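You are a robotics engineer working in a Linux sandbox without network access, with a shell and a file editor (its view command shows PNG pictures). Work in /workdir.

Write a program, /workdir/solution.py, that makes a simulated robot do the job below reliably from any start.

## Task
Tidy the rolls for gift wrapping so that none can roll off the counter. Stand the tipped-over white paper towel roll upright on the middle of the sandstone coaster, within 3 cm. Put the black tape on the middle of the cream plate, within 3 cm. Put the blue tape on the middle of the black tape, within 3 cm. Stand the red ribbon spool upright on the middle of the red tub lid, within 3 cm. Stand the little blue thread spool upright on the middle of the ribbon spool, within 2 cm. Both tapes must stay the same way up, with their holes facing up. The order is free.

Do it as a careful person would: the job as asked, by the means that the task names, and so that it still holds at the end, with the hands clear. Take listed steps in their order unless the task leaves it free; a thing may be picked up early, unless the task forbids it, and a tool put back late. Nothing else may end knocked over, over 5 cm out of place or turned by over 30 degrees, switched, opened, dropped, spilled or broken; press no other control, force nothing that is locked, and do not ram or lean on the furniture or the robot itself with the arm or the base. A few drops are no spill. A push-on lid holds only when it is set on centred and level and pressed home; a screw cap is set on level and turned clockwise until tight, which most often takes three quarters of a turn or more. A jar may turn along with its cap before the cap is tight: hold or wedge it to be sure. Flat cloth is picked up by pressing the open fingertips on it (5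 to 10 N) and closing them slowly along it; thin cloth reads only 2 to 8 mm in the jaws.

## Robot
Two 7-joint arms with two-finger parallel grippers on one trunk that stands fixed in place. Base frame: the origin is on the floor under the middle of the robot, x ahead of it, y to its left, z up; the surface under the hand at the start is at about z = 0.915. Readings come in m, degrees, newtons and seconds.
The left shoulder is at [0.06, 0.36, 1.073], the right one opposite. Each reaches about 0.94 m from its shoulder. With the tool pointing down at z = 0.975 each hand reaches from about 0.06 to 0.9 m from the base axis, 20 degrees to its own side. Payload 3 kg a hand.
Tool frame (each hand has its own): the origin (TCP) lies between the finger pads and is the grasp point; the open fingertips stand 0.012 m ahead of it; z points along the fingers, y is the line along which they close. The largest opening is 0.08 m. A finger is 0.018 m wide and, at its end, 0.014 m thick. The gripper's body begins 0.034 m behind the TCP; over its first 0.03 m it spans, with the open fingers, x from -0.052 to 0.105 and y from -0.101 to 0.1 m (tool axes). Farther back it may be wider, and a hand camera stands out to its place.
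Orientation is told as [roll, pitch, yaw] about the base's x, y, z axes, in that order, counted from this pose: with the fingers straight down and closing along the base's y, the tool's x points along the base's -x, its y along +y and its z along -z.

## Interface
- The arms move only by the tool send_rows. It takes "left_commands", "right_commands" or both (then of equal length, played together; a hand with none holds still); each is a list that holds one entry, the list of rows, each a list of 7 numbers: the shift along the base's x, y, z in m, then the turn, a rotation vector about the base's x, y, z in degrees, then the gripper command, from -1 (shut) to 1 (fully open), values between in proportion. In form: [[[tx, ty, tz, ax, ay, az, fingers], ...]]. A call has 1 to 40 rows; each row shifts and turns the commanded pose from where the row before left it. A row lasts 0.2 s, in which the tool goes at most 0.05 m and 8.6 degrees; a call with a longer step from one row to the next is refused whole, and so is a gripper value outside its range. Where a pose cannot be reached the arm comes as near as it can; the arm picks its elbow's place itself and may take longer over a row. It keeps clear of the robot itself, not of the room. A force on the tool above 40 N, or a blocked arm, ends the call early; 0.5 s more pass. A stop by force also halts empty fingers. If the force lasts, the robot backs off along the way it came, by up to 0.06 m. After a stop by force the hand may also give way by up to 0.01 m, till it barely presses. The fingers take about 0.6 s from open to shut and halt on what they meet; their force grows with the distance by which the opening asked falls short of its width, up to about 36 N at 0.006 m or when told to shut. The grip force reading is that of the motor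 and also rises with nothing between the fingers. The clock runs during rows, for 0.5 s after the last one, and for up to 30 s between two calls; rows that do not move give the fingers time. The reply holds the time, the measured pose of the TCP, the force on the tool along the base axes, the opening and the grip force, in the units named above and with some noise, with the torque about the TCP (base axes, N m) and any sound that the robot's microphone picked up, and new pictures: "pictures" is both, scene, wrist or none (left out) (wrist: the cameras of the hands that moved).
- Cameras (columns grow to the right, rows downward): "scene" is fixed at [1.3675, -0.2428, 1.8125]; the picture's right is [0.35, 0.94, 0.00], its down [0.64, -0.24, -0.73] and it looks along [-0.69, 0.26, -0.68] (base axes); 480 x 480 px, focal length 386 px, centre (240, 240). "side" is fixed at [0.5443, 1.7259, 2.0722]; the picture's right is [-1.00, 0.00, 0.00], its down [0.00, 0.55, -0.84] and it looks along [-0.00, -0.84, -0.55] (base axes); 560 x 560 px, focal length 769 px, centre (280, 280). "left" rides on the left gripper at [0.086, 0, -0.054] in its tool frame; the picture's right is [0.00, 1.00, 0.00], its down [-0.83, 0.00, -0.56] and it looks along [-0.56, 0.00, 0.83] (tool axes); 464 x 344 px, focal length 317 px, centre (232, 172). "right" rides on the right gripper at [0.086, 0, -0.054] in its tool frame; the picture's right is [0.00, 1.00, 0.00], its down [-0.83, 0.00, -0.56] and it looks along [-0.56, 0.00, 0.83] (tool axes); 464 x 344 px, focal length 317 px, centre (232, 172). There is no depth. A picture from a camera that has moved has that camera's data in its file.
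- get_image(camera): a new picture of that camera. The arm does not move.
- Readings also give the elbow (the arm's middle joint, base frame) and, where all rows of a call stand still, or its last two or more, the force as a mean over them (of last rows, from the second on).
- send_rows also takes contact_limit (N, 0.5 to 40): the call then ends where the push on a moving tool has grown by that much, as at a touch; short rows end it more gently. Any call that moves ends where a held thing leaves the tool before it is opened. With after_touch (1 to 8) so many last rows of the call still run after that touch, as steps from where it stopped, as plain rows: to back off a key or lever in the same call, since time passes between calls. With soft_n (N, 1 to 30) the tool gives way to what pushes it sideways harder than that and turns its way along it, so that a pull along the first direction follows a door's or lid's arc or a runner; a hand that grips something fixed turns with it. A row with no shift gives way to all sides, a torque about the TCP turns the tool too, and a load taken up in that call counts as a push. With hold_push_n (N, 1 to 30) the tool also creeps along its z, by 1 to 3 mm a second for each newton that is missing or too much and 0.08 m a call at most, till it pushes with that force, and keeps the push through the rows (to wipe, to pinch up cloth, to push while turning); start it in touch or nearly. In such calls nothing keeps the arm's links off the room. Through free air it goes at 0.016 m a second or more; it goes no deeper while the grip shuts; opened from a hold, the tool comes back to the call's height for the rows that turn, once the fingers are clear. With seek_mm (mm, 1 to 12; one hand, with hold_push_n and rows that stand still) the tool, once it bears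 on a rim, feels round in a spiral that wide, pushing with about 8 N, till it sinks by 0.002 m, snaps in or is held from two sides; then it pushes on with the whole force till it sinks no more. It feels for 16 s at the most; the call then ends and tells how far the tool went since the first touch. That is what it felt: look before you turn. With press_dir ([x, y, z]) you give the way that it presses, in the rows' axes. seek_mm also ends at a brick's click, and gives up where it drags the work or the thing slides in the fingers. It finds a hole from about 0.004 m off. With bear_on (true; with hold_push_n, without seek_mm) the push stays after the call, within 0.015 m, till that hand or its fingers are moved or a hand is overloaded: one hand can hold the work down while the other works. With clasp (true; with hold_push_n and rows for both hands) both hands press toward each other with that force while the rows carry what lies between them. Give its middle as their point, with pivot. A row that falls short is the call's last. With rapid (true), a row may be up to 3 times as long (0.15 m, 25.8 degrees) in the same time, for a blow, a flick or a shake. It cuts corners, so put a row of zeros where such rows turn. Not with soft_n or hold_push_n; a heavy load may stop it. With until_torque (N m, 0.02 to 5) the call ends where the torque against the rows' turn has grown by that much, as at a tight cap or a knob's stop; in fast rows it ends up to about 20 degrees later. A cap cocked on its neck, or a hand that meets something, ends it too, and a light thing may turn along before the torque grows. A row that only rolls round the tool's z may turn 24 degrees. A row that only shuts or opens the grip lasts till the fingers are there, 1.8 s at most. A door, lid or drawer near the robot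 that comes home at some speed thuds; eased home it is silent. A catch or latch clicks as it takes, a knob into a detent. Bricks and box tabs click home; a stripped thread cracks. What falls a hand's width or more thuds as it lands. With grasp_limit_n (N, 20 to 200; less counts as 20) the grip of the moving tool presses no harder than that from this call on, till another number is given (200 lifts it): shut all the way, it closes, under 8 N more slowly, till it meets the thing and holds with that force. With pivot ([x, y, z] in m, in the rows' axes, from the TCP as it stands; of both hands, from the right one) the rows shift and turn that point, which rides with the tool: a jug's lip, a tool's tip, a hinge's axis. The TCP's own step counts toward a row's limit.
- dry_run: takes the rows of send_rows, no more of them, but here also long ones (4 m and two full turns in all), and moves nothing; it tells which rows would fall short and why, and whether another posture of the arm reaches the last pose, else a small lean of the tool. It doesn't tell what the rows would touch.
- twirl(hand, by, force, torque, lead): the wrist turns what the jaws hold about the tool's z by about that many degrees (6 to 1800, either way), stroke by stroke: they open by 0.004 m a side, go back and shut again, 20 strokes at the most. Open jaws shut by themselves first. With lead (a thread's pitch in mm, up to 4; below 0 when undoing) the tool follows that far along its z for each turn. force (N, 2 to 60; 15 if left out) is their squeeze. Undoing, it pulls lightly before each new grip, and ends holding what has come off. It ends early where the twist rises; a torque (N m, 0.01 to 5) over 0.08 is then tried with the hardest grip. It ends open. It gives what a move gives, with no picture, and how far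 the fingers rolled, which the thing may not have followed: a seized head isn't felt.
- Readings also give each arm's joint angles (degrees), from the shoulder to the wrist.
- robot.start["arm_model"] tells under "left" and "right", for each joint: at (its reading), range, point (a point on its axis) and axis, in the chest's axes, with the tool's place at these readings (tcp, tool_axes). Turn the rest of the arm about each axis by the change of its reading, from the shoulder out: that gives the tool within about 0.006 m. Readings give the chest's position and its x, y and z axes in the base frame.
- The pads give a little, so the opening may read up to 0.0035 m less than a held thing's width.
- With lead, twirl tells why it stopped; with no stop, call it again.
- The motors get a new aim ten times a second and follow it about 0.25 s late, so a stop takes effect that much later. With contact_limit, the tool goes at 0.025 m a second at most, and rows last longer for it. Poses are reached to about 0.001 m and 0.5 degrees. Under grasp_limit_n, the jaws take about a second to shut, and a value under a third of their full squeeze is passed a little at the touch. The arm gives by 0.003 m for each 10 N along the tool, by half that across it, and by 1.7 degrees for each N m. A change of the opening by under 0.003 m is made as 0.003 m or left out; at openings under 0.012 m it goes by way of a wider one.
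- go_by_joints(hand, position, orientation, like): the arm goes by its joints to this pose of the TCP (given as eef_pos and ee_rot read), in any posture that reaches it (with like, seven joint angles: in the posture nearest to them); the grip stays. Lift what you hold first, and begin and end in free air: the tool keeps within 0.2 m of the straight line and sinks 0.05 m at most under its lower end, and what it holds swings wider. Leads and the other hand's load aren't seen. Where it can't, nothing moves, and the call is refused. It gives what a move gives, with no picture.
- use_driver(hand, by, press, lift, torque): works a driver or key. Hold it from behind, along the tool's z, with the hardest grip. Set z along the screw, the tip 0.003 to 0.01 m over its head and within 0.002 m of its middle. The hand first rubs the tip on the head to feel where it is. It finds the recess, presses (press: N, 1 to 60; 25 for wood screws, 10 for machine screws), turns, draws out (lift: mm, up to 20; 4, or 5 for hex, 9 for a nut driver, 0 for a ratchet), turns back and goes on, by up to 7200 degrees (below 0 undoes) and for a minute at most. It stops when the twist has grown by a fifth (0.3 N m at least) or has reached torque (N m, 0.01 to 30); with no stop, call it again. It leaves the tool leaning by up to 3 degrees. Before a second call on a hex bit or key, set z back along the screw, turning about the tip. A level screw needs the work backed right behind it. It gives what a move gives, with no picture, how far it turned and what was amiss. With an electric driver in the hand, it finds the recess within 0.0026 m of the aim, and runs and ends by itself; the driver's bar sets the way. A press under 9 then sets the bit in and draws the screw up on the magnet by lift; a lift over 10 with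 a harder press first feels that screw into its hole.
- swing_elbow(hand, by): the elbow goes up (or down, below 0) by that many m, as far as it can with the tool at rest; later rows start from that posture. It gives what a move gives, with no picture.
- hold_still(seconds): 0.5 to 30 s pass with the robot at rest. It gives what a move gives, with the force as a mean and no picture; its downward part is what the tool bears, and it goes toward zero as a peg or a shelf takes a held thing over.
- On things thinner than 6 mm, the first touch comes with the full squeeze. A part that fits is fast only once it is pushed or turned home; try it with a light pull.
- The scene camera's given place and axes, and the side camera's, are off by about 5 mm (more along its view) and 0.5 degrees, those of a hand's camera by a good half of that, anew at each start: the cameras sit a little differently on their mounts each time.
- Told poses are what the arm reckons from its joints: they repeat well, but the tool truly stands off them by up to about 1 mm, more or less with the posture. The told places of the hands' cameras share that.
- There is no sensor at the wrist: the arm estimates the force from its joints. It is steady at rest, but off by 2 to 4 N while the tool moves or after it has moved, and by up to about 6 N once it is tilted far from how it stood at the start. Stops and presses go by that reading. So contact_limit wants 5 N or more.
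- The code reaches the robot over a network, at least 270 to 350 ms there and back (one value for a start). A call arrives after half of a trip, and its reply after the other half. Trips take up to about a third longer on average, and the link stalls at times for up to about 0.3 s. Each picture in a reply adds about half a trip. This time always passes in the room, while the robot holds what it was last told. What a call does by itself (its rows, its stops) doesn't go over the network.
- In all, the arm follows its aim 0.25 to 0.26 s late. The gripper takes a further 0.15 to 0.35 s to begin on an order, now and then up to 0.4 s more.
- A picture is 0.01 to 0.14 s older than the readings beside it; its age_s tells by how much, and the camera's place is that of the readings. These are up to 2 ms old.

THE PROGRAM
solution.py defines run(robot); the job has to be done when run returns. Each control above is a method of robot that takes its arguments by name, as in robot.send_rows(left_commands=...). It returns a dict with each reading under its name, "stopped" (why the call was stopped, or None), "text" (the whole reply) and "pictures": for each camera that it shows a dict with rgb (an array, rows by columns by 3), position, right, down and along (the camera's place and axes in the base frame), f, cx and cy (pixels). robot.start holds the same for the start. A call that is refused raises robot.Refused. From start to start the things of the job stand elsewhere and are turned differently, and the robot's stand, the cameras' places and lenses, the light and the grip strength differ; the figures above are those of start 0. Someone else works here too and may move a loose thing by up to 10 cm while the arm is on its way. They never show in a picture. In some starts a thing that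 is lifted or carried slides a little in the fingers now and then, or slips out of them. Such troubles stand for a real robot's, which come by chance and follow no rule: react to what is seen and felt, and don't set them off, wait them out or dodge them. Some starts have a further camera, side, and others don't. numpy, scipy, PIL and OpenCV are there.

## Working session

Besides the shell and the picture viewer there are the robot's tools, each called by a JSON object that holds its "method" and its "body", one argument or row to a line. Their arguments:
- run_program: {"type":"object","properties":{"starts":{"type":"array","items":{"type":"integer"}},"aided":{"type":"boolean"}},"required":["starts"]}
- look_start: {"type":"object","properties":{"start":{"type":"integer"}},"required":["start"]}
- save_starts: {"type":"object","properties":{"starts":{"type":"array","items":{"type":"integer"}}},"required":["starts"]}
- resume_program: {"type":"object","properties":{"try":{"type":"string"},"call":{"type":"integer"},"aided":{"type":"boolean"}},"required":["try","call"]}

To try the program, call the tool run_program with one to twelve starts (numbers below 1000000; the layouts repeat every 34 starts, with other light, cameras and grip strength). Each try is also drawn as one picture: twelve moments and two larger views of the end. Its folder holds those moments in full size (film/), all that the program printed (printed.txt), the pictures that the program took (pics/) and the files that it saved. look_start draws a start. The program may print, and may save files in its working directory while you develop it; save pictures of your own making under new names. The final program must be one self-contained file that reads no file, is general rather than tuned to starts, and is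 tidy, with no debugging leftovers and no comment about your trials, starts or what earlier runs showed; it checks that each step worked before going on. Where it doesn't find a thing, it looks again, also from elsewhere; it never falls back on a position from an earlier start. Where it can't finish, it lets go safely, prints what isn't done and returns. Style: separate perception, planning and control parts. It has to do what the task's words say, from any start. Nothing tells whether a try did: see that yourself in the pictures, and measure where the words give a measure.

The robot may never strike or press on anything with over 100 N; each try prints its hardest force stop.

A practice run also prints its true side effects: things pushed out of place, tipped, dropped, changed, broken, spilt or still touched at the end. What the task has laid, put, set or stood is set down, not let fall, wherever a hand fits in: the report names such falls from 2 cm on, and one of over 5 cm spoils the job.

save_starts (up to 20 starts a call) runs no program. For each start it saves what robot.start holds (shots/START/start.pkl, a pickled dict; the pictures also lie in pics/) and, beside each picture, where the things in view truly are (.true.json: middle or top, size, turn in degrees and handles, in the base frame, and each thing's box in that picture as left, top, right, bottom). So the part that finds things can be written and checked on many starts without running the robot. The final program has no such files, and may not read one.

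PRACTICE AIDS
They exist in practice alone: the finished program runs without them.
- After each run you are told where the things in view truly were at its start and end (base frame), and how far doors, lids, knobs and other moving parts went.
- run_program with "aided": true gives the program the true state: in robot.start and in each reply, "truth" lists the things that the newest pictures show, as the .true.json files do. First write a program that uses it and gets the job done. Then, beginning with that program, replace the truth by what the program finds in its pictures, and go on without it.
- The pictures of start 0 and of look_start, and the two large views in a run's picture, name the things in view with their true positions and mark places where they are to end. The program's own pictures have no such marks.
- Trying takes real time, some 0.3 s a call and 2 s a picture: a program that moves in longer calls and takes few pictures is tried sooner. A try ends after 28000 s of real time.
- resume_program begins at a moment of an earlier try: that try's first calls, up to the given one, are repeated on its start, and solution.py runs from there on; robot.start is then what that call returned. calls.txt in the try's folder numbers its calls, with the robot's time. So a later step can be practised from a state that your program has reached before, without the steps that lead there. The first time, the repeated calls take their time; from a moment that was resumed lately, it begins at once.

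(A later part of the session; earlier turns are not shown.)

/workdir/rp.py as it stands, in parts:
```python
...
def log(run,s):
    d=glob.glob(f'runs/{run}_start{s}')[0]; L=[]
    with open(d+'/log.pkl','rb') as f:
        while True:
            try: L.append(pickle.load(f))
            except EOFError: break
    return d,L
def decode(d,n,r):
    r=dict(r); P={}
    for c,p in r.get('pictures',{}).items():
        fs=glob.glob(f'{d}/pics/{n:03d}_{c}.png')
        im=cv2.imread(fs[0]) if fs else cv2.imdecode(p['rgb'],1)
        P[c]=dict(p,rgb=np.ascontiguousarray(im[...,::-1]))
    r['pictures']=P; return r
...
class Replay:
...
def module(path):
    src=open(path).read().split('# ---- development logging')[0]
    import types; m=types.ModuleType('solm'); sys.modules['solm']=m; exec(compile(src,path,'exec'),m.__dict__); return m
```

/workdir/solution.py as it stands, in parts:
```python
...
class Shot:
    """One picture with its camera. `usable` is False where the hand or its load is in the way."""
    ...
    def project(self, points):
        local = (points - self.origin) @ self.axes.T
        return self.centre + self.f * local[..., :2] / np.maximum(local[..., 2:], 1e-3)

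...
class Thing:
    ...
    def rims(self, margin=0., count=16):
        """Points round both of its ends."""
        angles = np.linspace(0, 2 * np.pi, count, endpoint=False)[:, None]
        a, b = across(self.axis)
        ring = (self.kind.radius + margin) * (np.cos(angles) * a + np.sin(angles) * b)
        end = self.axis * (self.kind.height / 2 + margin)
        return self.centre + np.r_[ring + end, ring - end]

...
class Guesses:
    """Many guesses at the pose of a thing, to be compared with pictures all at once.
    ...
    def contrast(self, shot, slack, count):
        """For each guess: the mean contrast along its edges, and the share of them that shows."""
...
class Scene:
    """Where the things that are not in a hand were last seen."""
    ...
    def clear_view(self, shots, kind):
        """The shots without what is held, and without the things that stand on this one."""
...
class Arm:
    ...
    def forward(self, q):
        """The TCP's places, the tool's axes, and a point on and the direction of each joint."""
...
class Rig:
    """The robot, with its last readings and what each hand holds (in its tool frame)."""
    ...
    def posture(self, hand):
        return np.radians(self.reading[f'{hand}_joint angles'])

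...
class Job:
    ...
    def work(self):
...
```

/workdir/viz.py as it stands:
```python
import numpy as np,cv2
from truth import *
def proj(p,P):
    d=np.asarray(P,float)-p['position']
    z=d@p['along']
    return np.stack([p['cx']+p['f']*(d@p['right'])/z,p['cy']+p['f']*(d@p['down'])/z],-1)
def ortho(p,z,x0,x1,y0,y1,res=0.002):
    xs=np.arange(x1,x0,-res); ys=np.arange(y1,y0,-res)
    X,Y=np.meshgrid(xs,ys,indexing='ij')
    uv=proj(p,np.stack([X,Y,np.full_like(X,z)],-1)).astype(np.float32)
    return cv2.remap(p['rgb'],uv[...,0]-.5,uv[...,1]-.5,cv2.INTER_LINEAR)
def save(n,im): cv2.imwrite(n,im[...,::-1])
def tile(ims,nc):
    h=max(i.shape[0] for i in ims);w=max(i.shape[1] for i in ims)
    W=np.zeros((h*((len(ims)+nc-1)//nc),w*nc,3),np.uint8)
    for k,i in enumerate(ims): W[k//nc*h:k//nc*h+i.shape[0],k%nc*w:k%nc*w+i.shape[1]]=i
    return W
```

View /tmp/a.png

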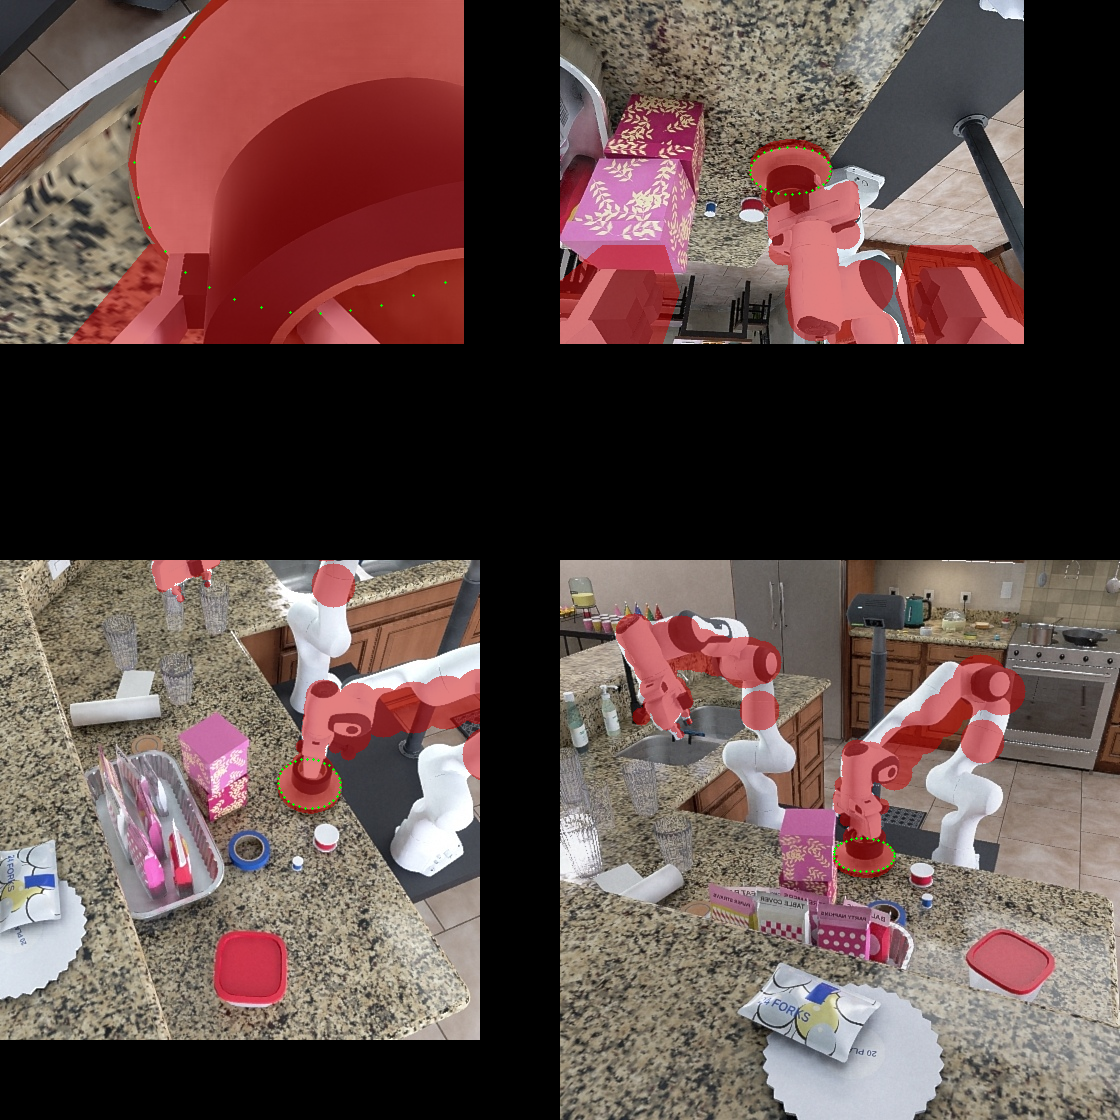

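```bash
cd /workdir && awk '$1>300 && $1<345' runs/006_start1/log.txt | cut -c1-260; echo ......; awk '$1>545 && $1<640' runs/006_start1/log.txt | cut -c1-260
```

```text
 303.2   #137 send_ r 14 [ 377.  -140.8 1043.7] [ 0.2  0.3 50. ] q [13, -28, 21, 150, 12, 58, -25] F [-0.2 -1.7 -0.2] w 58.3/0 
 303.2   track black tape [right] -> <black tape [ 340.9 -112.4  939. ] lean0 b0 q0.82 w0.66 err[-0.1 -0.4  0. ] tilt0> 0.0s
 305.6   #139 send_ r 4 [ 377.5 -142.9  989.7] [-0.2 -0.3 50. ] q [12, -24, 23, 155, 12, 48, -25] F [-0.3  0.2  0.9] w 58.3/0 
 305.6   track black tape [right] -> <black tape [ 340.8 -112.3  939. ] lean0 b0 q0.69 w0.40 err[-0.2 -0.3  0. ] tilt0> 0.0s
 307.4   #141 send_ r 1 [ 377.5 -143.   980.7] [ 0.1  0.4 50. ] q [12, -22, 23, 155, 12, 47, -24] F [-0.7 -1.2  1.2] w 58.3/0 
 310.3   #142 send_ r 10 [ 378.6 -143.4  944.2] [-0.1  0.  50. ] q [12, -17, 24, 157, 11, 39, -24] F [-0.1 -2.   1.1] w 58.3/0 
 312.1   #143 send_ r 1 [ 378.4 -143.5  944.1] [ 0.   0.  50.1] q [12, -17, 24, 157, 11, 39, -24] F [-0.6 -2.1  1.6] w 19.2/38 
 313.6   #144 send_ r 3 [ 377.8 -142.9  974.8] [-0.1  0.  50. ] q [13, -22, 23, 155, 12, 45, -24] F [-1.6 -2.7 -1. ] w 17.3/38 
 313.6 line_up right plate
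 313.6   best_release right <black tape [ 0.2 48.9  5.1] lean0 b0 q0.69 w0.40 err[-341.8  161.9 -933.9] tilt0> -> [6.250 <[366.2 100.2 950.6][-0.  0. 65.]> [<[ 377.8 -142.9  980.6][-0.1  0.  50. ]> <[372.  -21.4 980.6][-0.1  0.  57.5]> <[366.2 100.2 980.6][-0.
 315.2   #145 send_ r 11 [ 377.  -125.3  979.4] [-0.2 -0.1 51. ] q [13, -20, 24, 154, 11, 46, -23] F [ 0.3 -1.  -0.7] w 0.0/29 stopped in row 2 (right hand): the held thing left the tool; the commanded pose is now the measured one
 315.2 SETBACK in line_up the black tape slipped
 315.2 SETBACK in attempt the black tape slipped
 315.2 abandon right
 316.9   #146 send_ r 1 [ 377.  -125.2  979.4] [-0.1 -0.2 51. ] q [13, -21, 24, 154, 11, 46, -23] F [ 0.1 -0.7 -0.6] w 50.2/0 
 318.6   #147 send_ r 4 [ 376.3 -125.7 1059.7] [-0.1 -0.2 51. ] q [14, -28, 21, 147, 11, 60, -24] F [-0.3 -0.8 -0.6] w 50.2/0 
 318.6 attempt black tape
 318.6 find_again black tape <black tape [338.9 -94.7 974.1] lean0 b168 q0.69 w0.40 err[-8.1 21.3 35.1] tilt0>
 318.6   viewpoint right <black tape [338.9 -94.7 945. ] lean0 b0 q1.00 w0.00 err[-8.1 21.3  6. ] tilt0> -> <[ 300.6 -241.4 1299.1][ 0.   4.7 75.4]> 0.2s
 321.4   #148 send_ r 8 [ 301.1 -241.5 1298.9] [-0.2  4.5 75.5] q [18, -46, 6, 124, 0, 104, -53] F [ 0.1 -0.3 -0.6] w 50.2/0 
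 321.4   viewpoint right <black tape [338.9 -94.7 945. ] lean0 b0 q1.00 w0.00 err[-8.1 21.3  6. ] tilt0> -> <[ 461.2  -49.  1283.2][ 21.7  20.2 134.7]> 0.2s
 325.3   #150 send_ r 10 [ 460.   -49.2 1283. ] [ 21.9  20.6 134.8] q [30, 8, 19, 77, -23, 118, -88] F [-0.8 -0.8  0.3] w 50.2/0 
 325.3   find black tape [right right] -> <black tape [ 346.3 -116.   939. ] lean0 b0 q0.72 w1.13 err[-0.7  0.   0. ] tilt0> 0.0s
 325.3   look_closely black tape [right right] -> None 0.1s
 331.0   #152 send_ l 20 [ 400.5  520.4 1359.2] [ 0.1 10.   0.1] q [-17, -20, -4, 94, -5, 114, -23] F [ 0.9 -1.7  1.4] w 50.2/0 
 332.2   #153 swing l 0 [ 400.7  520.6 1359.3] [ 0.  10.  -0.1] q [-17, -19, -4, 94, -5, 114, -23] F [ 0.7 -1.8  1.3] w 50.2/0 
 337.2   #154 send_ r 20 [ 400.1 -519.5 1361.1] [ 0.  10.1  0. ] q [-5, -20, -12, 94, -8, 115, -20] F [-0.7  0.8 -0.6] w 50.2/0 
 338.4   #155 swing r 0 [ 400.1 -519.6 1361. ] [ 0.  10.1  0. ] q [-5, -20, -12, 94, -8, 115, -20] F [ 0.1 -0.2 -1.4] w 50.2/0 
 338.4   transfer <black tape [ 346.3 -116.   939. ] lean0 b0 q0.72 w1.13 err[-0.7  0.   0. ] tilt0> [321.8 120.7 921.5] -> <plan 8 right g[ 383.1 -146.8  944. ][ 0.  0. 50.] r[365.3 100.4 950.5][ 0.  0. 65.] q[ 29.  11.  28. 125.  -7.  45.  -3.]> 1.3s
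 338.4   viewpoint left <plate [321.8 120.7 924. ] lean0 b0 q1.00 w1.70 err[ 0.8 -1.3  0. ] tilt0> -> <[ 287.3  581.7 1335.5][ -0.  -18.1 -85.7]> 0.2s
 343.8   #156 send_ l 14 [ 287.6  582.4 1335.3] [  0.3 -18.2 -85.9] q [0, -38, -32, 108, -2, 113, -112] F [ 0.  -2.3  0.6] w 50.2/0 
 343.8 pick right black tape 
......
 545.1   #262 send_ r 18 [ 399.2 -520.7 1359.8] [ 0.3  9.8 -0.1] q [-6, -20, -12, 94, -8, 115, -20] F [-0.4 -0.3  0.1] w 50.5/0 
 546.4   #263 swing r 0 [ 399.7 -520.2 1359.7] [0.1 9.8 0. ] q [-6, -20, -12, 94, -8, 115, -20] F [0.6 0.7 0.7] w 50.5/0 
 546.4   transfer <paper towel roll [ 768.7 -377.5  950. ] lean90 b166 q0.92 w3.92 err[-0.3  0.5 -1. ] tilt90> [ 719.6 -218.6  922. ] -> <plan 12 right g[ 749.3 -372.7  956. ][  0.   0. -14.] r[ 713.8 -217.1 1082. ][-166.   90.    0.] q[  29.   10.  -10.  124.
 546.4   viewpoint left <coaster [ 719.6 -218.6  918.5] lean0 b0 q0.90 w3.68 err[-1.4 -0.6  0.5] tilt0> -> <[ 715.4   16.1 1294.9][  30.1   13.2 -145.2]> 0.2s
 554.1   #264 send_ l 22 [ 715.2   17.1 1296.4] [  30.4   13.5 -145. ] q [15, 16, 14, 76, -1, 55, -120] F [-0.6 -1.6  0. ] w 58.9/0 
 554.1 pick right paper towel roll 
 558.2   #265 send_ r 12 [ 748.6 -373.6 1126.4] [ -0.2   0.2 -14.1] q [2, 25, -4, 76, 1, 80, 12] F [ 1.  -0.8  0.2] w 79.9/0 
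 558.2   track paper towel roll [right] -> <paper towel roll [ 770.6 -378.5  950. ] lean90 b166 q0.84 w0.59 err[ 1.6 -0.5 -1. ] tilt90> 0.1s
 562.2   #267 send_ r 8 [ 751.  -372.4 1015.2] [  0.1  -0.3 -14.1] q [2, 28, -3, 88, 2, 64, 12] F [-0.8 -1.9  2.8] w 79.9/0 
 562.2   track paper towel roll [right] -> <paper towel roll [ 770.7 -378.2  950. ] lean90 b166 q0.81 w0.48 err[ 1.7 -0.2 -1. ] tilt90> 0.1s
 563.9   #269 send_ r 1 [ 751.  -373.7 1008.7] [  0.2   0.2 -14.6] q [2, 28, -3, 88, 2, 64, 12] F [-0.1 -1.1  1.6] w 79.9/0 
 567.6   #270 send_ r 14 [ 751.7 -373.1  955.3] [ -0.3   0.3 -14.6] q [2, 32, -3, 90, 2, 58, 12] F [ 0.2 -1.4  0.5] w 79.9/0 
 569.5   #271 send_ r 1 [ 751.7 -373.3  955.7] [ -0.3   0.3 -14.1] q [2, 32, -3, 90, 2, 58, 12] F [-1.5 -1.2 -0.3] w 53.7/37 
 571.0   #272 send_ r 3 [ 751.5 -373.4  984.6] [ -0.3   0.4 -14.1] q [2, 30, -3, 89, 2, 62, 12] F [-0.1 -1.4  1.6] w 53.7/37 
 571.0 line_up right coaster
 571.0   best_release right <paper towel roll [-19.6  -0.1   5.6] lean90 b0 q0.81 w0.48 err[-788.6  377.9 -974.4] tilt90> -> [11.647 <[ 714.1 -217.2 1081.6][139.1  89.6 -55. ]> [<[ 751.5 -373.4 1134.6][ -0.3   0.4 -14.1]> <[ 635.5 -318.6 1134.6][-55.1  30.4  4
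 581.0   #273 send_ r 40 [ 714.1 -216.8 1135.6] [  0.6  89.8 166.1] q [19, 5, -1, 123, -134, 48, -35] F [ 2.2 -0.7 -0.6] w 53.7/37 
 582.0   #274 send_ r 1 [ 714.  -217.4 1112.6] [ -3.6  89.9 162.4] q [19, 7, -1, 124, -136, 50, -32] F [ 1.4 -1.6 -0.1] w 53.7/37 
 582.0 straighten right [ 719.6 -218.6  922. ]
 582.0   in_hand right [left right scene side] -> <paper towel roll [-25.5  -0.1   5.7] lean90 b0 q0.67 w1.13 err[ -744.5   218.9 -1081.3] tilt179> 0.1s
 585.6   #279 send_ r 1 [ 713.9 -217.  1117.2] [167.8  89.8 -26.2] q [19, 7, -1, 124, -136, 50, -32] F [ 2.7 -1.1 -2.1] w 53.7/37 
 585.6   track coaster [left right scene side] -> <coaster [ 720.3 -220.9  918.5] lean0 b0 q0.61 w0.42 err[-0.7 -2.9  0.5] tilt0> 0.0s
 589.0   #284 send_ r 1 [ 714.9 -218.7 1102.5] [136.3  89.1 -57.7] q [19, 8, -1, 124, -137, 52, -31] F [ 0.9 -1.2  0.5] w 53.7/36 
 589.0   track coaster [left right] -> None 0.0s
 589.0 SETBACK in line_up the coaster is not where it was
 589.0 SETBACK in attempt the coaster is not where it was
 589.0 put_aside right
 589.0   best_release right <paper towel roll [-25.5  -0.1   5.7] lean90 b0 q0.67 w1.13 err[ -745.5   221.9 -1072.3] tilt179> -> [2.238 <[ 554.3 -178.6 1080.5][150.9  89.5 -43.1]> [<[ 714.9 -218.7 1142.5][136.3  89.1 -57.7]> <[ 634.6 -198.6 1142.5][141.7  89.3
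 594.1   #287 send_ r 12 [ 553.7 -179.6 1110.4] [164.3  89.2 -30. ] q [25, -13, 8, 149, -124, 61, -34] F [ 0.9 -1.1  0.3] w 53.7/36 
 594.1 straighten right [ 560. -180.  915.]
 594.1   in_hand right [left right scene side] -> None 0.2s
 594.1 set_down right [ 560. -180.  915.]
 599.5   #292 send_ r 12 [ 554.4 -178.3 1079.8] [155.5  89.7 -38.8] q [25, -9, 8, 150, -124, 64, -31] F [ 1.3 -1.1  2. ] w 53.7/37 stopped in row 10 (right hand): the force on the tool changed by as much as was asked; the commanded pose now lies on the row's l
 601.0   #293 send_ r 1 [ 554.4 -178.3 1079.7] [153.8  89.7 -40.5] q [25, -9, 8, 150, -124, 64, -31] F [ 1.1 -1.1  1.8] w 79.7/0 
 603.0   #294 send_ r 5 [ 496.5 -163.5 1079.4] [151.8  89.7 -42.5] q [29, -16, 13, 156, -117, 67, -32] F [ 2.3 -1.1  0.4] w 79.7/0 
 604.4   #295 send_ r 3 [ 437.7 -148.7 1079.4] [149.2  89.7 -45. ] q [34, -22, 18, 162, -107, 70, -35] F [ 3.4 -0.9 -0.2] w 79.7/0 
 604.4 attempt paper towel roll
 604.4 find_again coaster <coaster [ 720.3 -220.9  918.5] lean0 b0 q0.61 w0.42 err[-0.7 -2.9  0.5] tilt0>
 604.4   viewpoint right <coaster [ 720.3 -220.9  945. ] lean0 b0 q1.00 w0.00 err[-0.7 -2.9 27. ] tilt0> -> <[ 559.9 -260.6 1288. ][-25.5  17.2  75. ]> 0.2s
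 609.1   #296 send_ r 17 [ 559.1 -261.  1288. ] [-25.4  17.3  75. ] q [30, -17, -8, 111, -31, 77, -51] F [ 0.4 -0.9  1.4] w 79.7/0 
 609.1   viewpoint right <coaster [ 720.3 -220.9  945. ] lean0 b0 q1.00 w0.00 err[-0.7 -2.9 27. ] tilt0> -> <[ 716.  -489.8 1301.3][-33.9   9.7 143.4]> 0.2s
 613.5   #298 send_ r 12 [ 716.7 -489.6 1301.8] [-33.9   9.5 143.7] q [29, 16, -58, 80, 46, 78, -177] F [-1.5 -0.2 -0.7] w 79.7/0 
 613.5   find coaster [right right] -> <coaster [ 719.8 -218.8  918.5] lean0 b0 q0.94 w1.54 err[-1.2 -0.8  0.5] tilt0> 0.0s
 613.5   look_closely coaster [right right] -> None 0.0s
 620.4   #300 send_ l 22 [ 400.3  519.8 1358.3] [-0.2  9.8 -0.2] q [-13, -20, -7, 95, -6, 114, -22] F [-0.4 -3.2  0.9] w 58.9/0 
 621.6   #301 swing l 0 [ 400.3  519.8 1358.4] [-0.2  9.8 -0.2] q [-13, -20, -7, 95, -6, 114, -22] F [-0.4 -3.3  0.9] w 58.9/0 
 627.0   #302 send_ r 22 [ 400.4 -520.2 1360.9] [-0.2 10.1  0. ] q [13, -22, -25, 94, -12, 116, -14] F [ 0.7 -1.2  1. ] w 79.7/0 
 628.3   #303 swing r 0 [ 400.4 -520.6 1360.9] [-0.2 10.2  0.2] q [13, -22, -25, 94, -12, 116, -14] F [ 1.5 -1.2  0.6] w 79.7/0 
 628.3   transfer <paper towel roll [ 560. -180. 1055.] lean0 b0 q1.00 w0.00 err[ 1. -0.  0.] tilt180> [ 719.8 -218.8  922. ] -> <plan 3 right g[ 560. -180. 1173.][ 0.  0. 30.] r[ 719.8 -218.8 1180. ][ 0.  0. 15.] q[ 22.  23. -13.  72.   5.  86.  -6.]> 0.9s
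 628.3   viewpoint left <coaster [ 719.8 -218.8  918.5] lean0 b0 q0.94 w1.54 err[-1.2 -0.8  0.5] tilt0> -> <[ 715.5   16.  1294.9][  30.1   13.2 -145.2]> 0.2s
 634.8   #304 send_ l 22 [ 715.    15.7 1295.8] [  30.5   13.4 -145.1] q [16, 17, 13, 76, -1, 55, -121] F [-1.8 -0.1  0.1] w 58.9/0 
 634.8 pick right paper towel roll 
 637.8   #305 send_ r 10 [ 560.4 -181.3 1272.7] [ 0.2  0.4 29.9] q [26, -4, -6, 93, 0, 91, -10] F [-0.4 -2.1  1. ] w 79.7/0 
 637.8   track paper towel roll [right] -> <paper towel roll [ 557.4 -181.4 1055. ] lean0 b0 q0.97 w0.82 err[-1.6 -1.4  0. ] tilt180> 0.0s
```

```bash
cd /workdir && grep -v '  #' runs/006_start3/log.txt | awk '$1>170 && $1<700' | cut -c1-220 | grep -v viewpoint | head -70; grep -n 'left the tool' runs/006_start3/log.txt | cut -c1-400
```

```text
 174.0   transfer <black tape [ 540. -160.  939.] lean0 b0 q1.00 w0.00 err[0. 3. 0.] tilt0> [499.9  66.7 921.5] -> <plan 8 right g[ 564.  -201.6  944. ][ 0.  0. 30.] r[533.8  32.8 950.5][ 0.  0. 45.] q[ 23.  20.  18. 111
 178.1 pick right black tape 
 181.3   track black tape [right] -> <black tape [ 540.4 -160.9  939. ] lean0 b0 q0.75 w0.59 err[0.4 2.1 0. ] tilt0> 0.0s
 183.4   track black tape [right] -> <black tape [ 540.4 -160.9  939. ] lean0 b0 q0.79 w0.49 err[0.4 2.1 0. ] tilt0> 0.0s
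 190.8 line_up right plate
 190.8   best_release right <black tape [ 0.2 47.8  5.7] lean0 b-0 q0.79 w0.49 err[-538.8  210.8 -962.3] tilt0> -> [5.788 <[533.7  33.  951.2][-0.   0.1 44.8]> [<[ 564.  -202.5  981.2][-0.1  0.2 29.8]> <[548.9 -84.8 981.
 194.6 SETBACK in line_up the black tape slipped
 194.6 SETBACK in attempt the black tape slipped
 194.6 abandon right
 197.8 attempt black tape
 197.8 find_again black tape <black tape [500.8  66.3 976.4] lean0 b-90 q0.79 w0.49 err[ 1.8 -0.7 31.4] tilt0>
 207.1   find black tape [left left] -> <black tape [498.8  66.9 945.5] lean0 b0 q0.85 w1.40 err[-0.2 -0.1  0.5] tilt0> 0.1s
 207.1   look_closely black tape [left left] -> None 0.0s
 207.1 attempt blue tape
 222.0   transfer <blue tape [660.7 250.4 927.5] lean0 b0 q0.99 w5.75 err[-0.3  0.4  0.5] tilt0> [498.8  66.9 969.5] -> <plan 8 left g[684.  290.7 932.5][  0.   0. -30.] r[531.7  99.8 987. ][  0.   0. -45.] q[-16.   6.  
 227.1 pick left blue tape 
 231.6   track blue tape [left] -> <blue tape [660.6 249.9 927.5] lean0 b0 q1.00 w0.85 err[-0.4 -0.1  0.5] tilt0> 0.0s
 233.8   track blue tape [left] -> <blue tape [660.5 249.9 927.5] lean0 b0 q1.00 w0.69 err[-0.5 -0.1  0.5] tilt0> 0.0s
 241.8 line_up left black tape
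 241.8   best_release left <blue tape [  0.  -46.7   5.8] lean0 b-117 q1.00 w0.69 err[-661.  -295.7 -951.2] tilt0> -> [5.533 <[531.7 100.  987.6][ -0.2  -0.1 -44.8]> [<[ 683.9  289.8 1017.6][  0.   -0.1 -29.8]> <[ 607.8 
 245.6   track black tape [left right scene side] -> <black tape [500.3  67.7 945.5] lean0 b0 q0.66 w0.97 err[1.3 0.7 0.5] tilt0> 0.1s
 248.7   track black tape [left right] -> <black tape [501.1  68.4 945.5] lean0 b0 q0.75 w0.38 err[2.1 1.4 0.5] tilt0> 0.0s
 248.7 set_down left [501.1  68.4 969.5]
 256.4   track blue tape [left right] -> <blue tape [499.9  68.1 982. ] lean0 b0 q1.00 w1.55 err[-1.1  0.1  0. ] tilt0> 0.0s
 256.4 attempt ribbon spool
 266.6   transfer <ribbon spool [588.2 524.5 935. ] lean0 b0 q1.00 w2.89 err[-0.8  0.5  0. ] tilt0> [ 899.9  519.4 1018. ] -> <plan 9 left g[588.2 524.5 942. ][ -0.  24. -50.] r[ 899.9  519.4 1045. ][   0.   24. -155.] q
 272.1 pick left ribbon spool 
 275.2   track ribbon spool [left] -> <ribbon spool [588.2 524.3 935. ] lean0 b0 q1.00 w0.85 err[-0.8  0.3  0. ] tilt0> 0.0s
 277.3   track ribbon spool [left] -> <ribbon spool [587.8 524.5 935. ] lean0 b0 q1.00 w0.85 err[-1.2  0.5  0. ] tilt0> 0.0s
 285.0 line_up left tub lid
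 285.0   best_release left <ribbon spool [-3.3 -0.4  5.9] lean24 b1 q1.00 w0.85 err[-591.3 -524.4 -959.1] tilt0> -> [6.215 <[ 900.6  519.3 1044.7][   0.3   24.  -154.9]> [<[ 587.3  525.6 1074.7][  0.3  24.  -49.9]> <[ 74
 291.4   track tub lid [left right scene side] -> <tub lid [ 903.3  513.4 1013. ] lean0 b0 q0.57 w1.22 err[ 1.3 -5.6  0. ] tilt0> 0.1s
 291.4   track tub lid [left right scene side] -> <tub lid [ 903.4  513.4 1013. ] lean0 b0 q0.57 w1.21 err[ 1.4 -5.6  0. ] tilt0> 0.1s
 296.4   track tub lid [left right] -> <tub lid [ 893.6  513.6 1013. ] lean0 b0 q0.64 w0.74 err[-8.4 -5.4  0. ] tilt0> 0.0s
 296.4   track tub lid [left right] -> <tub lid [ 894.3  513.3 1013. ] lean0 b0 q0.63 w0.76 err[-7.7 -5.7  0. ] tilt0> 0.0s
 296.4 set_down left [ 894.3  513.3 1018. ]
 305.1   track ribbon spool [left right] -> <ribbon spool [ 897.6  513.5 1038. ] lean0 b0 q1.00 w1.49 err[-0.4  1.5  0. ] tilt0> 0.0s
 305.1 attempt thread spool
 318.4   transfer <thread spool [501.2 456.6 931. ] lean0 b0 q0.80 w2.41 err[-0.8  0.6  0. ] tilt0> [ 897.6  513.5 1058. ] -> <plan 13 left g[501.2 456.6 934. ][  0.  24. -90.] r[ 897.6  513.5 1077. ][   0.   24. -165.] 
 324.0 pick left thread spool 
 327.8   track thread spool [left] -> <thread spool [501.3 456.7 931. ] lean0 b0 q1.00 w0.85 err[-0.7  0.7  0. ] tilt0> 0.1s
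 329.9   track thread spool [left] -> <thread spool [501.1 456.3 931. ] lean0 b0 q0.96 w0.81 err[-0.9  0.3  0. ] tilt0> 0.0s
 337.6 line_up left ribbon spool
 337.6   best_release left <thread spool [-1.1  0.2  3.7] lean24 b-0 q0.96 w0.81 err[-502.1 -455.8 -957.3] tilt0> -> [8.391 <[ 897.   513.6 1077.8][  -0.1   24.1 -165.1]> [<[ 501.2  455.8 1054.8][  0.   24.1 -90.1]> <[ 6
 342.9   track ribbon spool [left right scene side] -> <ribbon spool [ 897.8  513.6 1038. ] lean0 b0 q0.98 w2.52 err[-0.2  1.6  0. ] tilt0> 0.0s
 345.8   track ribbon spool [left right] -> <ribbon spool [ 898.1  513.7 1038. ] lean0 b0 q0.94 w1.17 err[0.1 1.7 0. ] tilt0> 0.0s
 345.8 set_down left [ 898.1  513.7 1058. ]
 354.4   track thread spool [left right] -> <thread spool [ 902.1  517.4 1074. ] lean0 b0 q0.48 w0.33 err[-0.9  2.4  0. ] tilt0> 0.1s
 354.4   track thread spool [left right] -> <thread spool [ 902.6  517.4 1074. ] lean0 b0 q0.50 w0.35 err[-0.4  2.4  0. ] tilt0> 0.1s
 354.4 attempt paper towel roll
 368.7   transfer <paper towel roll [ 919.7 -426.2  950. ] lean90 b166 q0.93 w2.94 err[ 0.7  1.8 -1. ] tilt90> [ 723.9 -240.9  922. ] -> <plan 27 right g[ 842.1 -406.6  956. ][  0.   12.  165.8] r[ 719.7 -245.2 1142. ][ 
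 376.9 pick right paper towel roll 
 382.7   track paper towel roll [right] -> <paper towel roll [ 918.9 -424.4  950. ] lean90 b167 q0.79 w0.44 err[-0.1  3.6 -1. ] tilt90> 0.1s
 386.4   track paper towel roll [right] -> <paper towel roll [ 917.5 -424.3  950. ] lean90 b168 q0.58 w0.29 err[-1.5  3.7 -1. ] tilt90> 0.1s
 394.9 line_up right coaster
 394.9   best_release right <paper towel roll [77.4 -1.1 23.2] lean78 b180 q0.58 w0.29 err[-841.6  426.9 -956.8] tilt90> -> [7.950 <[ 718.  -243.7 1142.5][  1.1 -77.9  31.3]> [<[ 838.2 -407.8 1136. ][ -0.3  12.  167.4]> 
 403.5 straighten right [ 723.9 -240.9  922. ]
 403.5   in_hand right [left right scene side] -> <paper towel roll [69.6 -1.  22.5] lean78 b180 q0.48 w0.60 err[ -651.4   239.  -1066.5] tilt179> 0.1s
 406.4   track coaster [left right scene side] -> <coaster [ 721.3 -242.9  918.5] lean0 b0 q0.57 w0.57 err[-2.7 -0.9  0.5] tilt0> 0.0s
 409.4   track coaster [left right] -> <coaster [ 720.7 -243.4  918.5] lean0 b0 q0.47 w0.25 err[-3.3 -1.4  0.5] tilt0> 0.0s
 409.4 set_down right [ 720.7 -243.4  922. ]
 417.7   track paper towel roll [left right] -> <paper towel roll [ 710.5 -239.5 1062. ] lean0 b0 q0.73 w0.71 err[-2.5 -1.5  0. ] tilt180> 0.1s
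 417.7   track paper towel roll [left right] -> <paper towel roll [ 710.5 -239.4 1062. ] lean0 b0 q0.74 w0.71 err[-2.5 -1.4  0. ] tilt180> 0.1s
 431.4 inspect
 435.7   track paper towel roll [right scene side] -> <paper towel roll [ 712.6 -238.  1062. ] lean0 b0 q0.97 w1.41 err[-0.4  0.   0. ] tilt180> 0.1s
 435.7   track coaster [right scene side] -> <coaster [ 724.3 -241.7  918.5] lean0 b0 q0.86 w0.69 err[0.3 0.3 0.5] tilt0> 0.0s
 440.9   track thread spool [left scene side] -> <thread spool [ 901.9  515.2 1074. ] lean0 b0 q0.57 w0.86 err[-1.1  0.2  0. ] tilt0> 0.1s
 440.9   track ribbon spool [left scene side] -> <ribbon spool [ 896.6  513.2 1038. ] lean0 b0 q0.97 w2.02 err[-1.4  1.2  0. ] tilt0> 0.0s
 440.9   track tub lid [left scene side] -> <tub lid [ 901.2  518.8 1013. ] lean0 b0 q0.76 w1.18 err[-0.8 -0.2  0. ] tilt0> 0.0s
 446.0   track blue tape [left scene side] -> <blue tape [500.8  68.7 982. ] lean0 b0 q1.00 w1.84 err[-0.2  0.7  0. ] tilt0> 0.1s
128: 194.6   #102 send_ r 11 [534.7  32.5 982. ] [ 0.1  0.  44.8] q [23, 18, 18, 110, -7, 54, -1] F [0.4 0.6 1.6] w 0.0/29 stopped in row 11 (right hand): the held thing left the tool; the commanded pose is now the measured one
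```

```bash
cd /workdir && cat > t1.py <<'EOF'
from rp import *
S=module('runs/006_start1/solution.py')
R=Replay('006',1,286)
job=S.Job(R)
keep=[]
o=S.Scene.track
def tr(self,kind,shots):
    keep.append((kind,shots,self.clear_view(shots,kind),self.things[kind])); return o(self,kind,shots)
S.Scene.track=tr
try: job.work()
except Stop: pass
ims=[]
for kind,shots,cl,known in keep[-2:]:
  for sh in cl:
    g=S.Guesses(kind,known.centre[None],known.axis[None],np.zeros(1))
    print(sh.camera,g.contrast(sh,0.003,48))
    im=sh.rgb.copy(); im[sh.usable==0]=im[sh.usable==0]//4*3+np.uint8([60,0,0])
    for p in sh.project(known.rims(count=16)[:16]): cv2.circle(im,tuple(p.astype(int).tolist()),1,(0,255,0),-1)
    ims.append(im)
save('/tmp/a.png',tile([ims[0],ims[4],ims[5],ims[2],ims[3]],3))
m=R.start['arm_model']['right']
np.set_printoptions(precision=3,suppress=True)
for k in m: print(k,np.array(m[k]))
EOF
time python t1.py
```

```text
81 s: the plate is not where it was
124 s: the right hand did not arrive (out of reach)
128 s: the left hand did not arrive (out of reach)
DIVERGED 57 get_image send_rows
left (array([0.52162716]), array([0.6090909]))
left (array([0.]), array([0.]))
right (array([0.]), array([0.]))
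scene (array([0.]), array([0.]))
side (array([0.]), array([0.]))Traceback (most recent call last):
  File "/workdir/t1.py", line 20, in <module>
    save('/tmp/a.png',tile([ims[0],ims[4],ims[5],ims[2],ims[3]],3))
                                          ~~~^^^
IndexError: list index out of range

real	0m23.439s
user	0m23.185s
sys	0m0.166s
```

View /tmp/a.png

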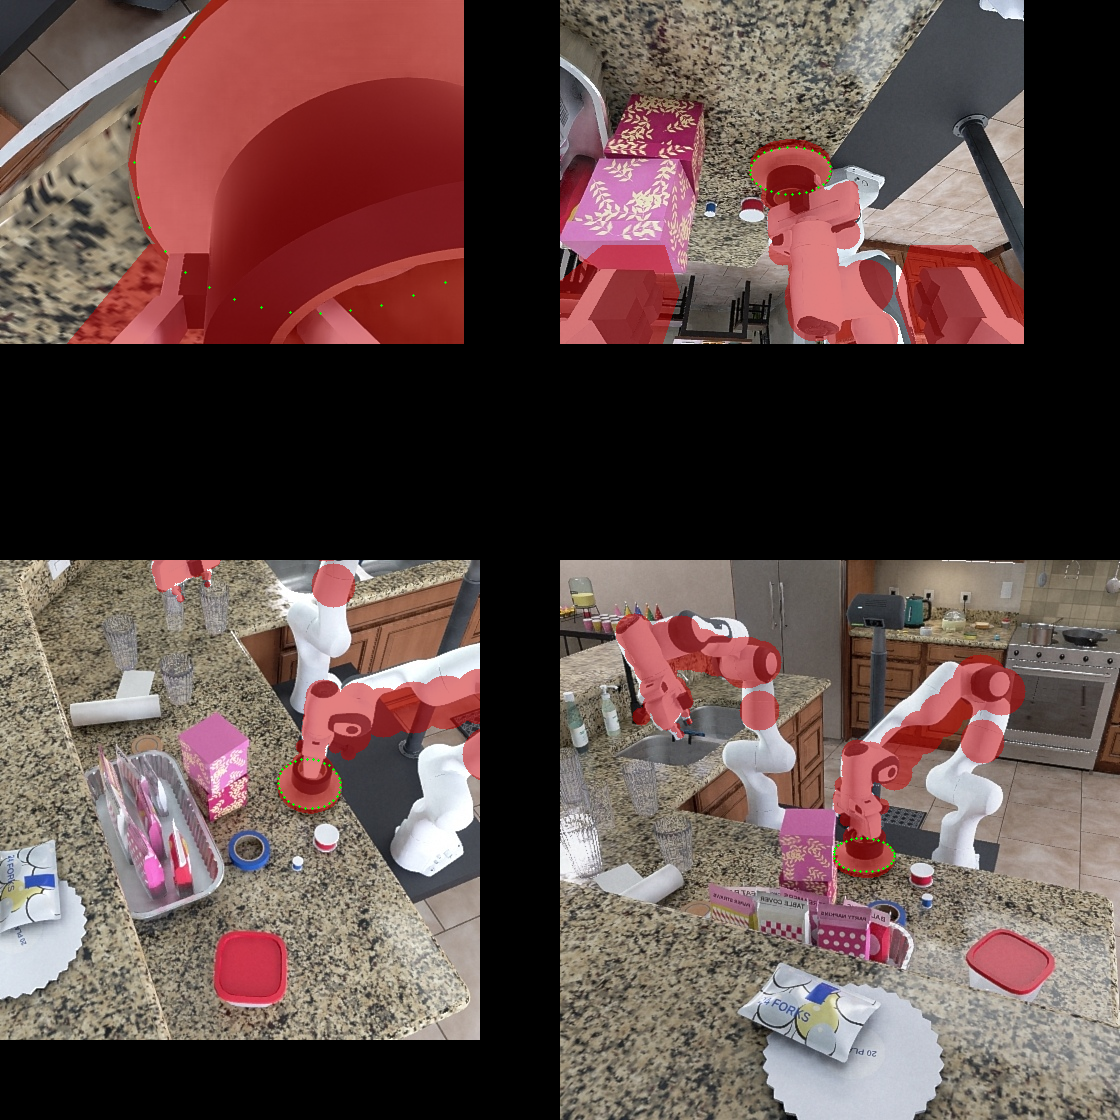

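```bash
cd /workdir && cat > t1.py <<'EOF'
from rp import *
S=module('runs/006_start1/solution.py')
d,L=log('006',1); by={e[0]:e for e in L}
np.set_printoptions(precision=3,suppress=True)
class R: start=decode(d,0,L[0][3])
rig=S.Rig(R)
m=R.start['arm_model']['right']
print(np.array(m['point']),np.array(m['axis']),m['at'],m['range'])
def balls(arm,q):
    p,Rm,pts,ax=arm.forward(q[None]); pts,ax=pts[0],ax[0]
    sh,up,el,wr=pts[1],pts[2],pts[3],pts[4]
    fore=ax[4]*np.sign((el-wr)@ax[4])
    return [(wr+t*fore,0.062,(0,255,0)) for t in (0.23,0.29,0.34)]+[(wr+t*fore+0.08*ax[5],0.035,(255,0,0)) for t in (0.05,0.1,0.15)]+[(wr+t*fore-0.08*ax[5],0.035,(0,0,255)) for t in (0.05,0.1,0.15)]+[(el,0.085,(255,255,0)),(wr,0.054,(255,0,255)),(pts[6],0.054,(0,255,255))]
ims=[]
for n,rn in ((280,279),(285,284),(282,279),(283,279),(40,37),(41,37)):
    r=decode(d,n,by[n][3]); (c,p),=r['pictures'].items()
    sh=S.Shot(c,p); im=sh.rgb.copy(); rig.reading=by[rn][3]
    if c not in S.HANDS:
      for h in S.HANDS:
        for cen,rad,col in balls(rig.arms[h],rig.posture(h)):
            cv2.circle(im,sh.project(cen).astype(int).tolist(),int(sh.f*rad/((cen-sh.origin)@sh.axes[2])),col,1)
    ims.append(im)
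save('/tmp/a.png',tile(ims,3))
EOF
time python t1.py
```

```text
[[ 0.06  -0.36   0.   ]
 [ 0.06  -0.36   0.   ]
 [ 0.11  -0.348  0.312]
 [ 0.188 -0.324  0.298]
 [ 0.557 -0.207  0.363]
 [ 0.557 -0.207  0.363]
 [ 0.641 -0.18   0.256]] [[ 0.     0.     1.   ]
 [-0.224  0.975  0.   ]
 [ 0.159  0.037  0.987]
 [-0.303  0.953  0.014]
 [ 0.952  0.304 -0.046]
 [-0.304  0.953  0.001]
 [-0.     0.001 -1.   ]] [12.93, 9.41, 4.8, 83.29, -0.73, 87.33, 17.65] [[-164.0, 164.0], [-99.0, 99.0], [-164.0, 164.0], [6.0, 174.0], [-164.0, 164.0], [-33.0, 179.0], [-209.0, 119.0]]
real	0m0.924s
user	0m0.710s
sys	0m0.082s
```

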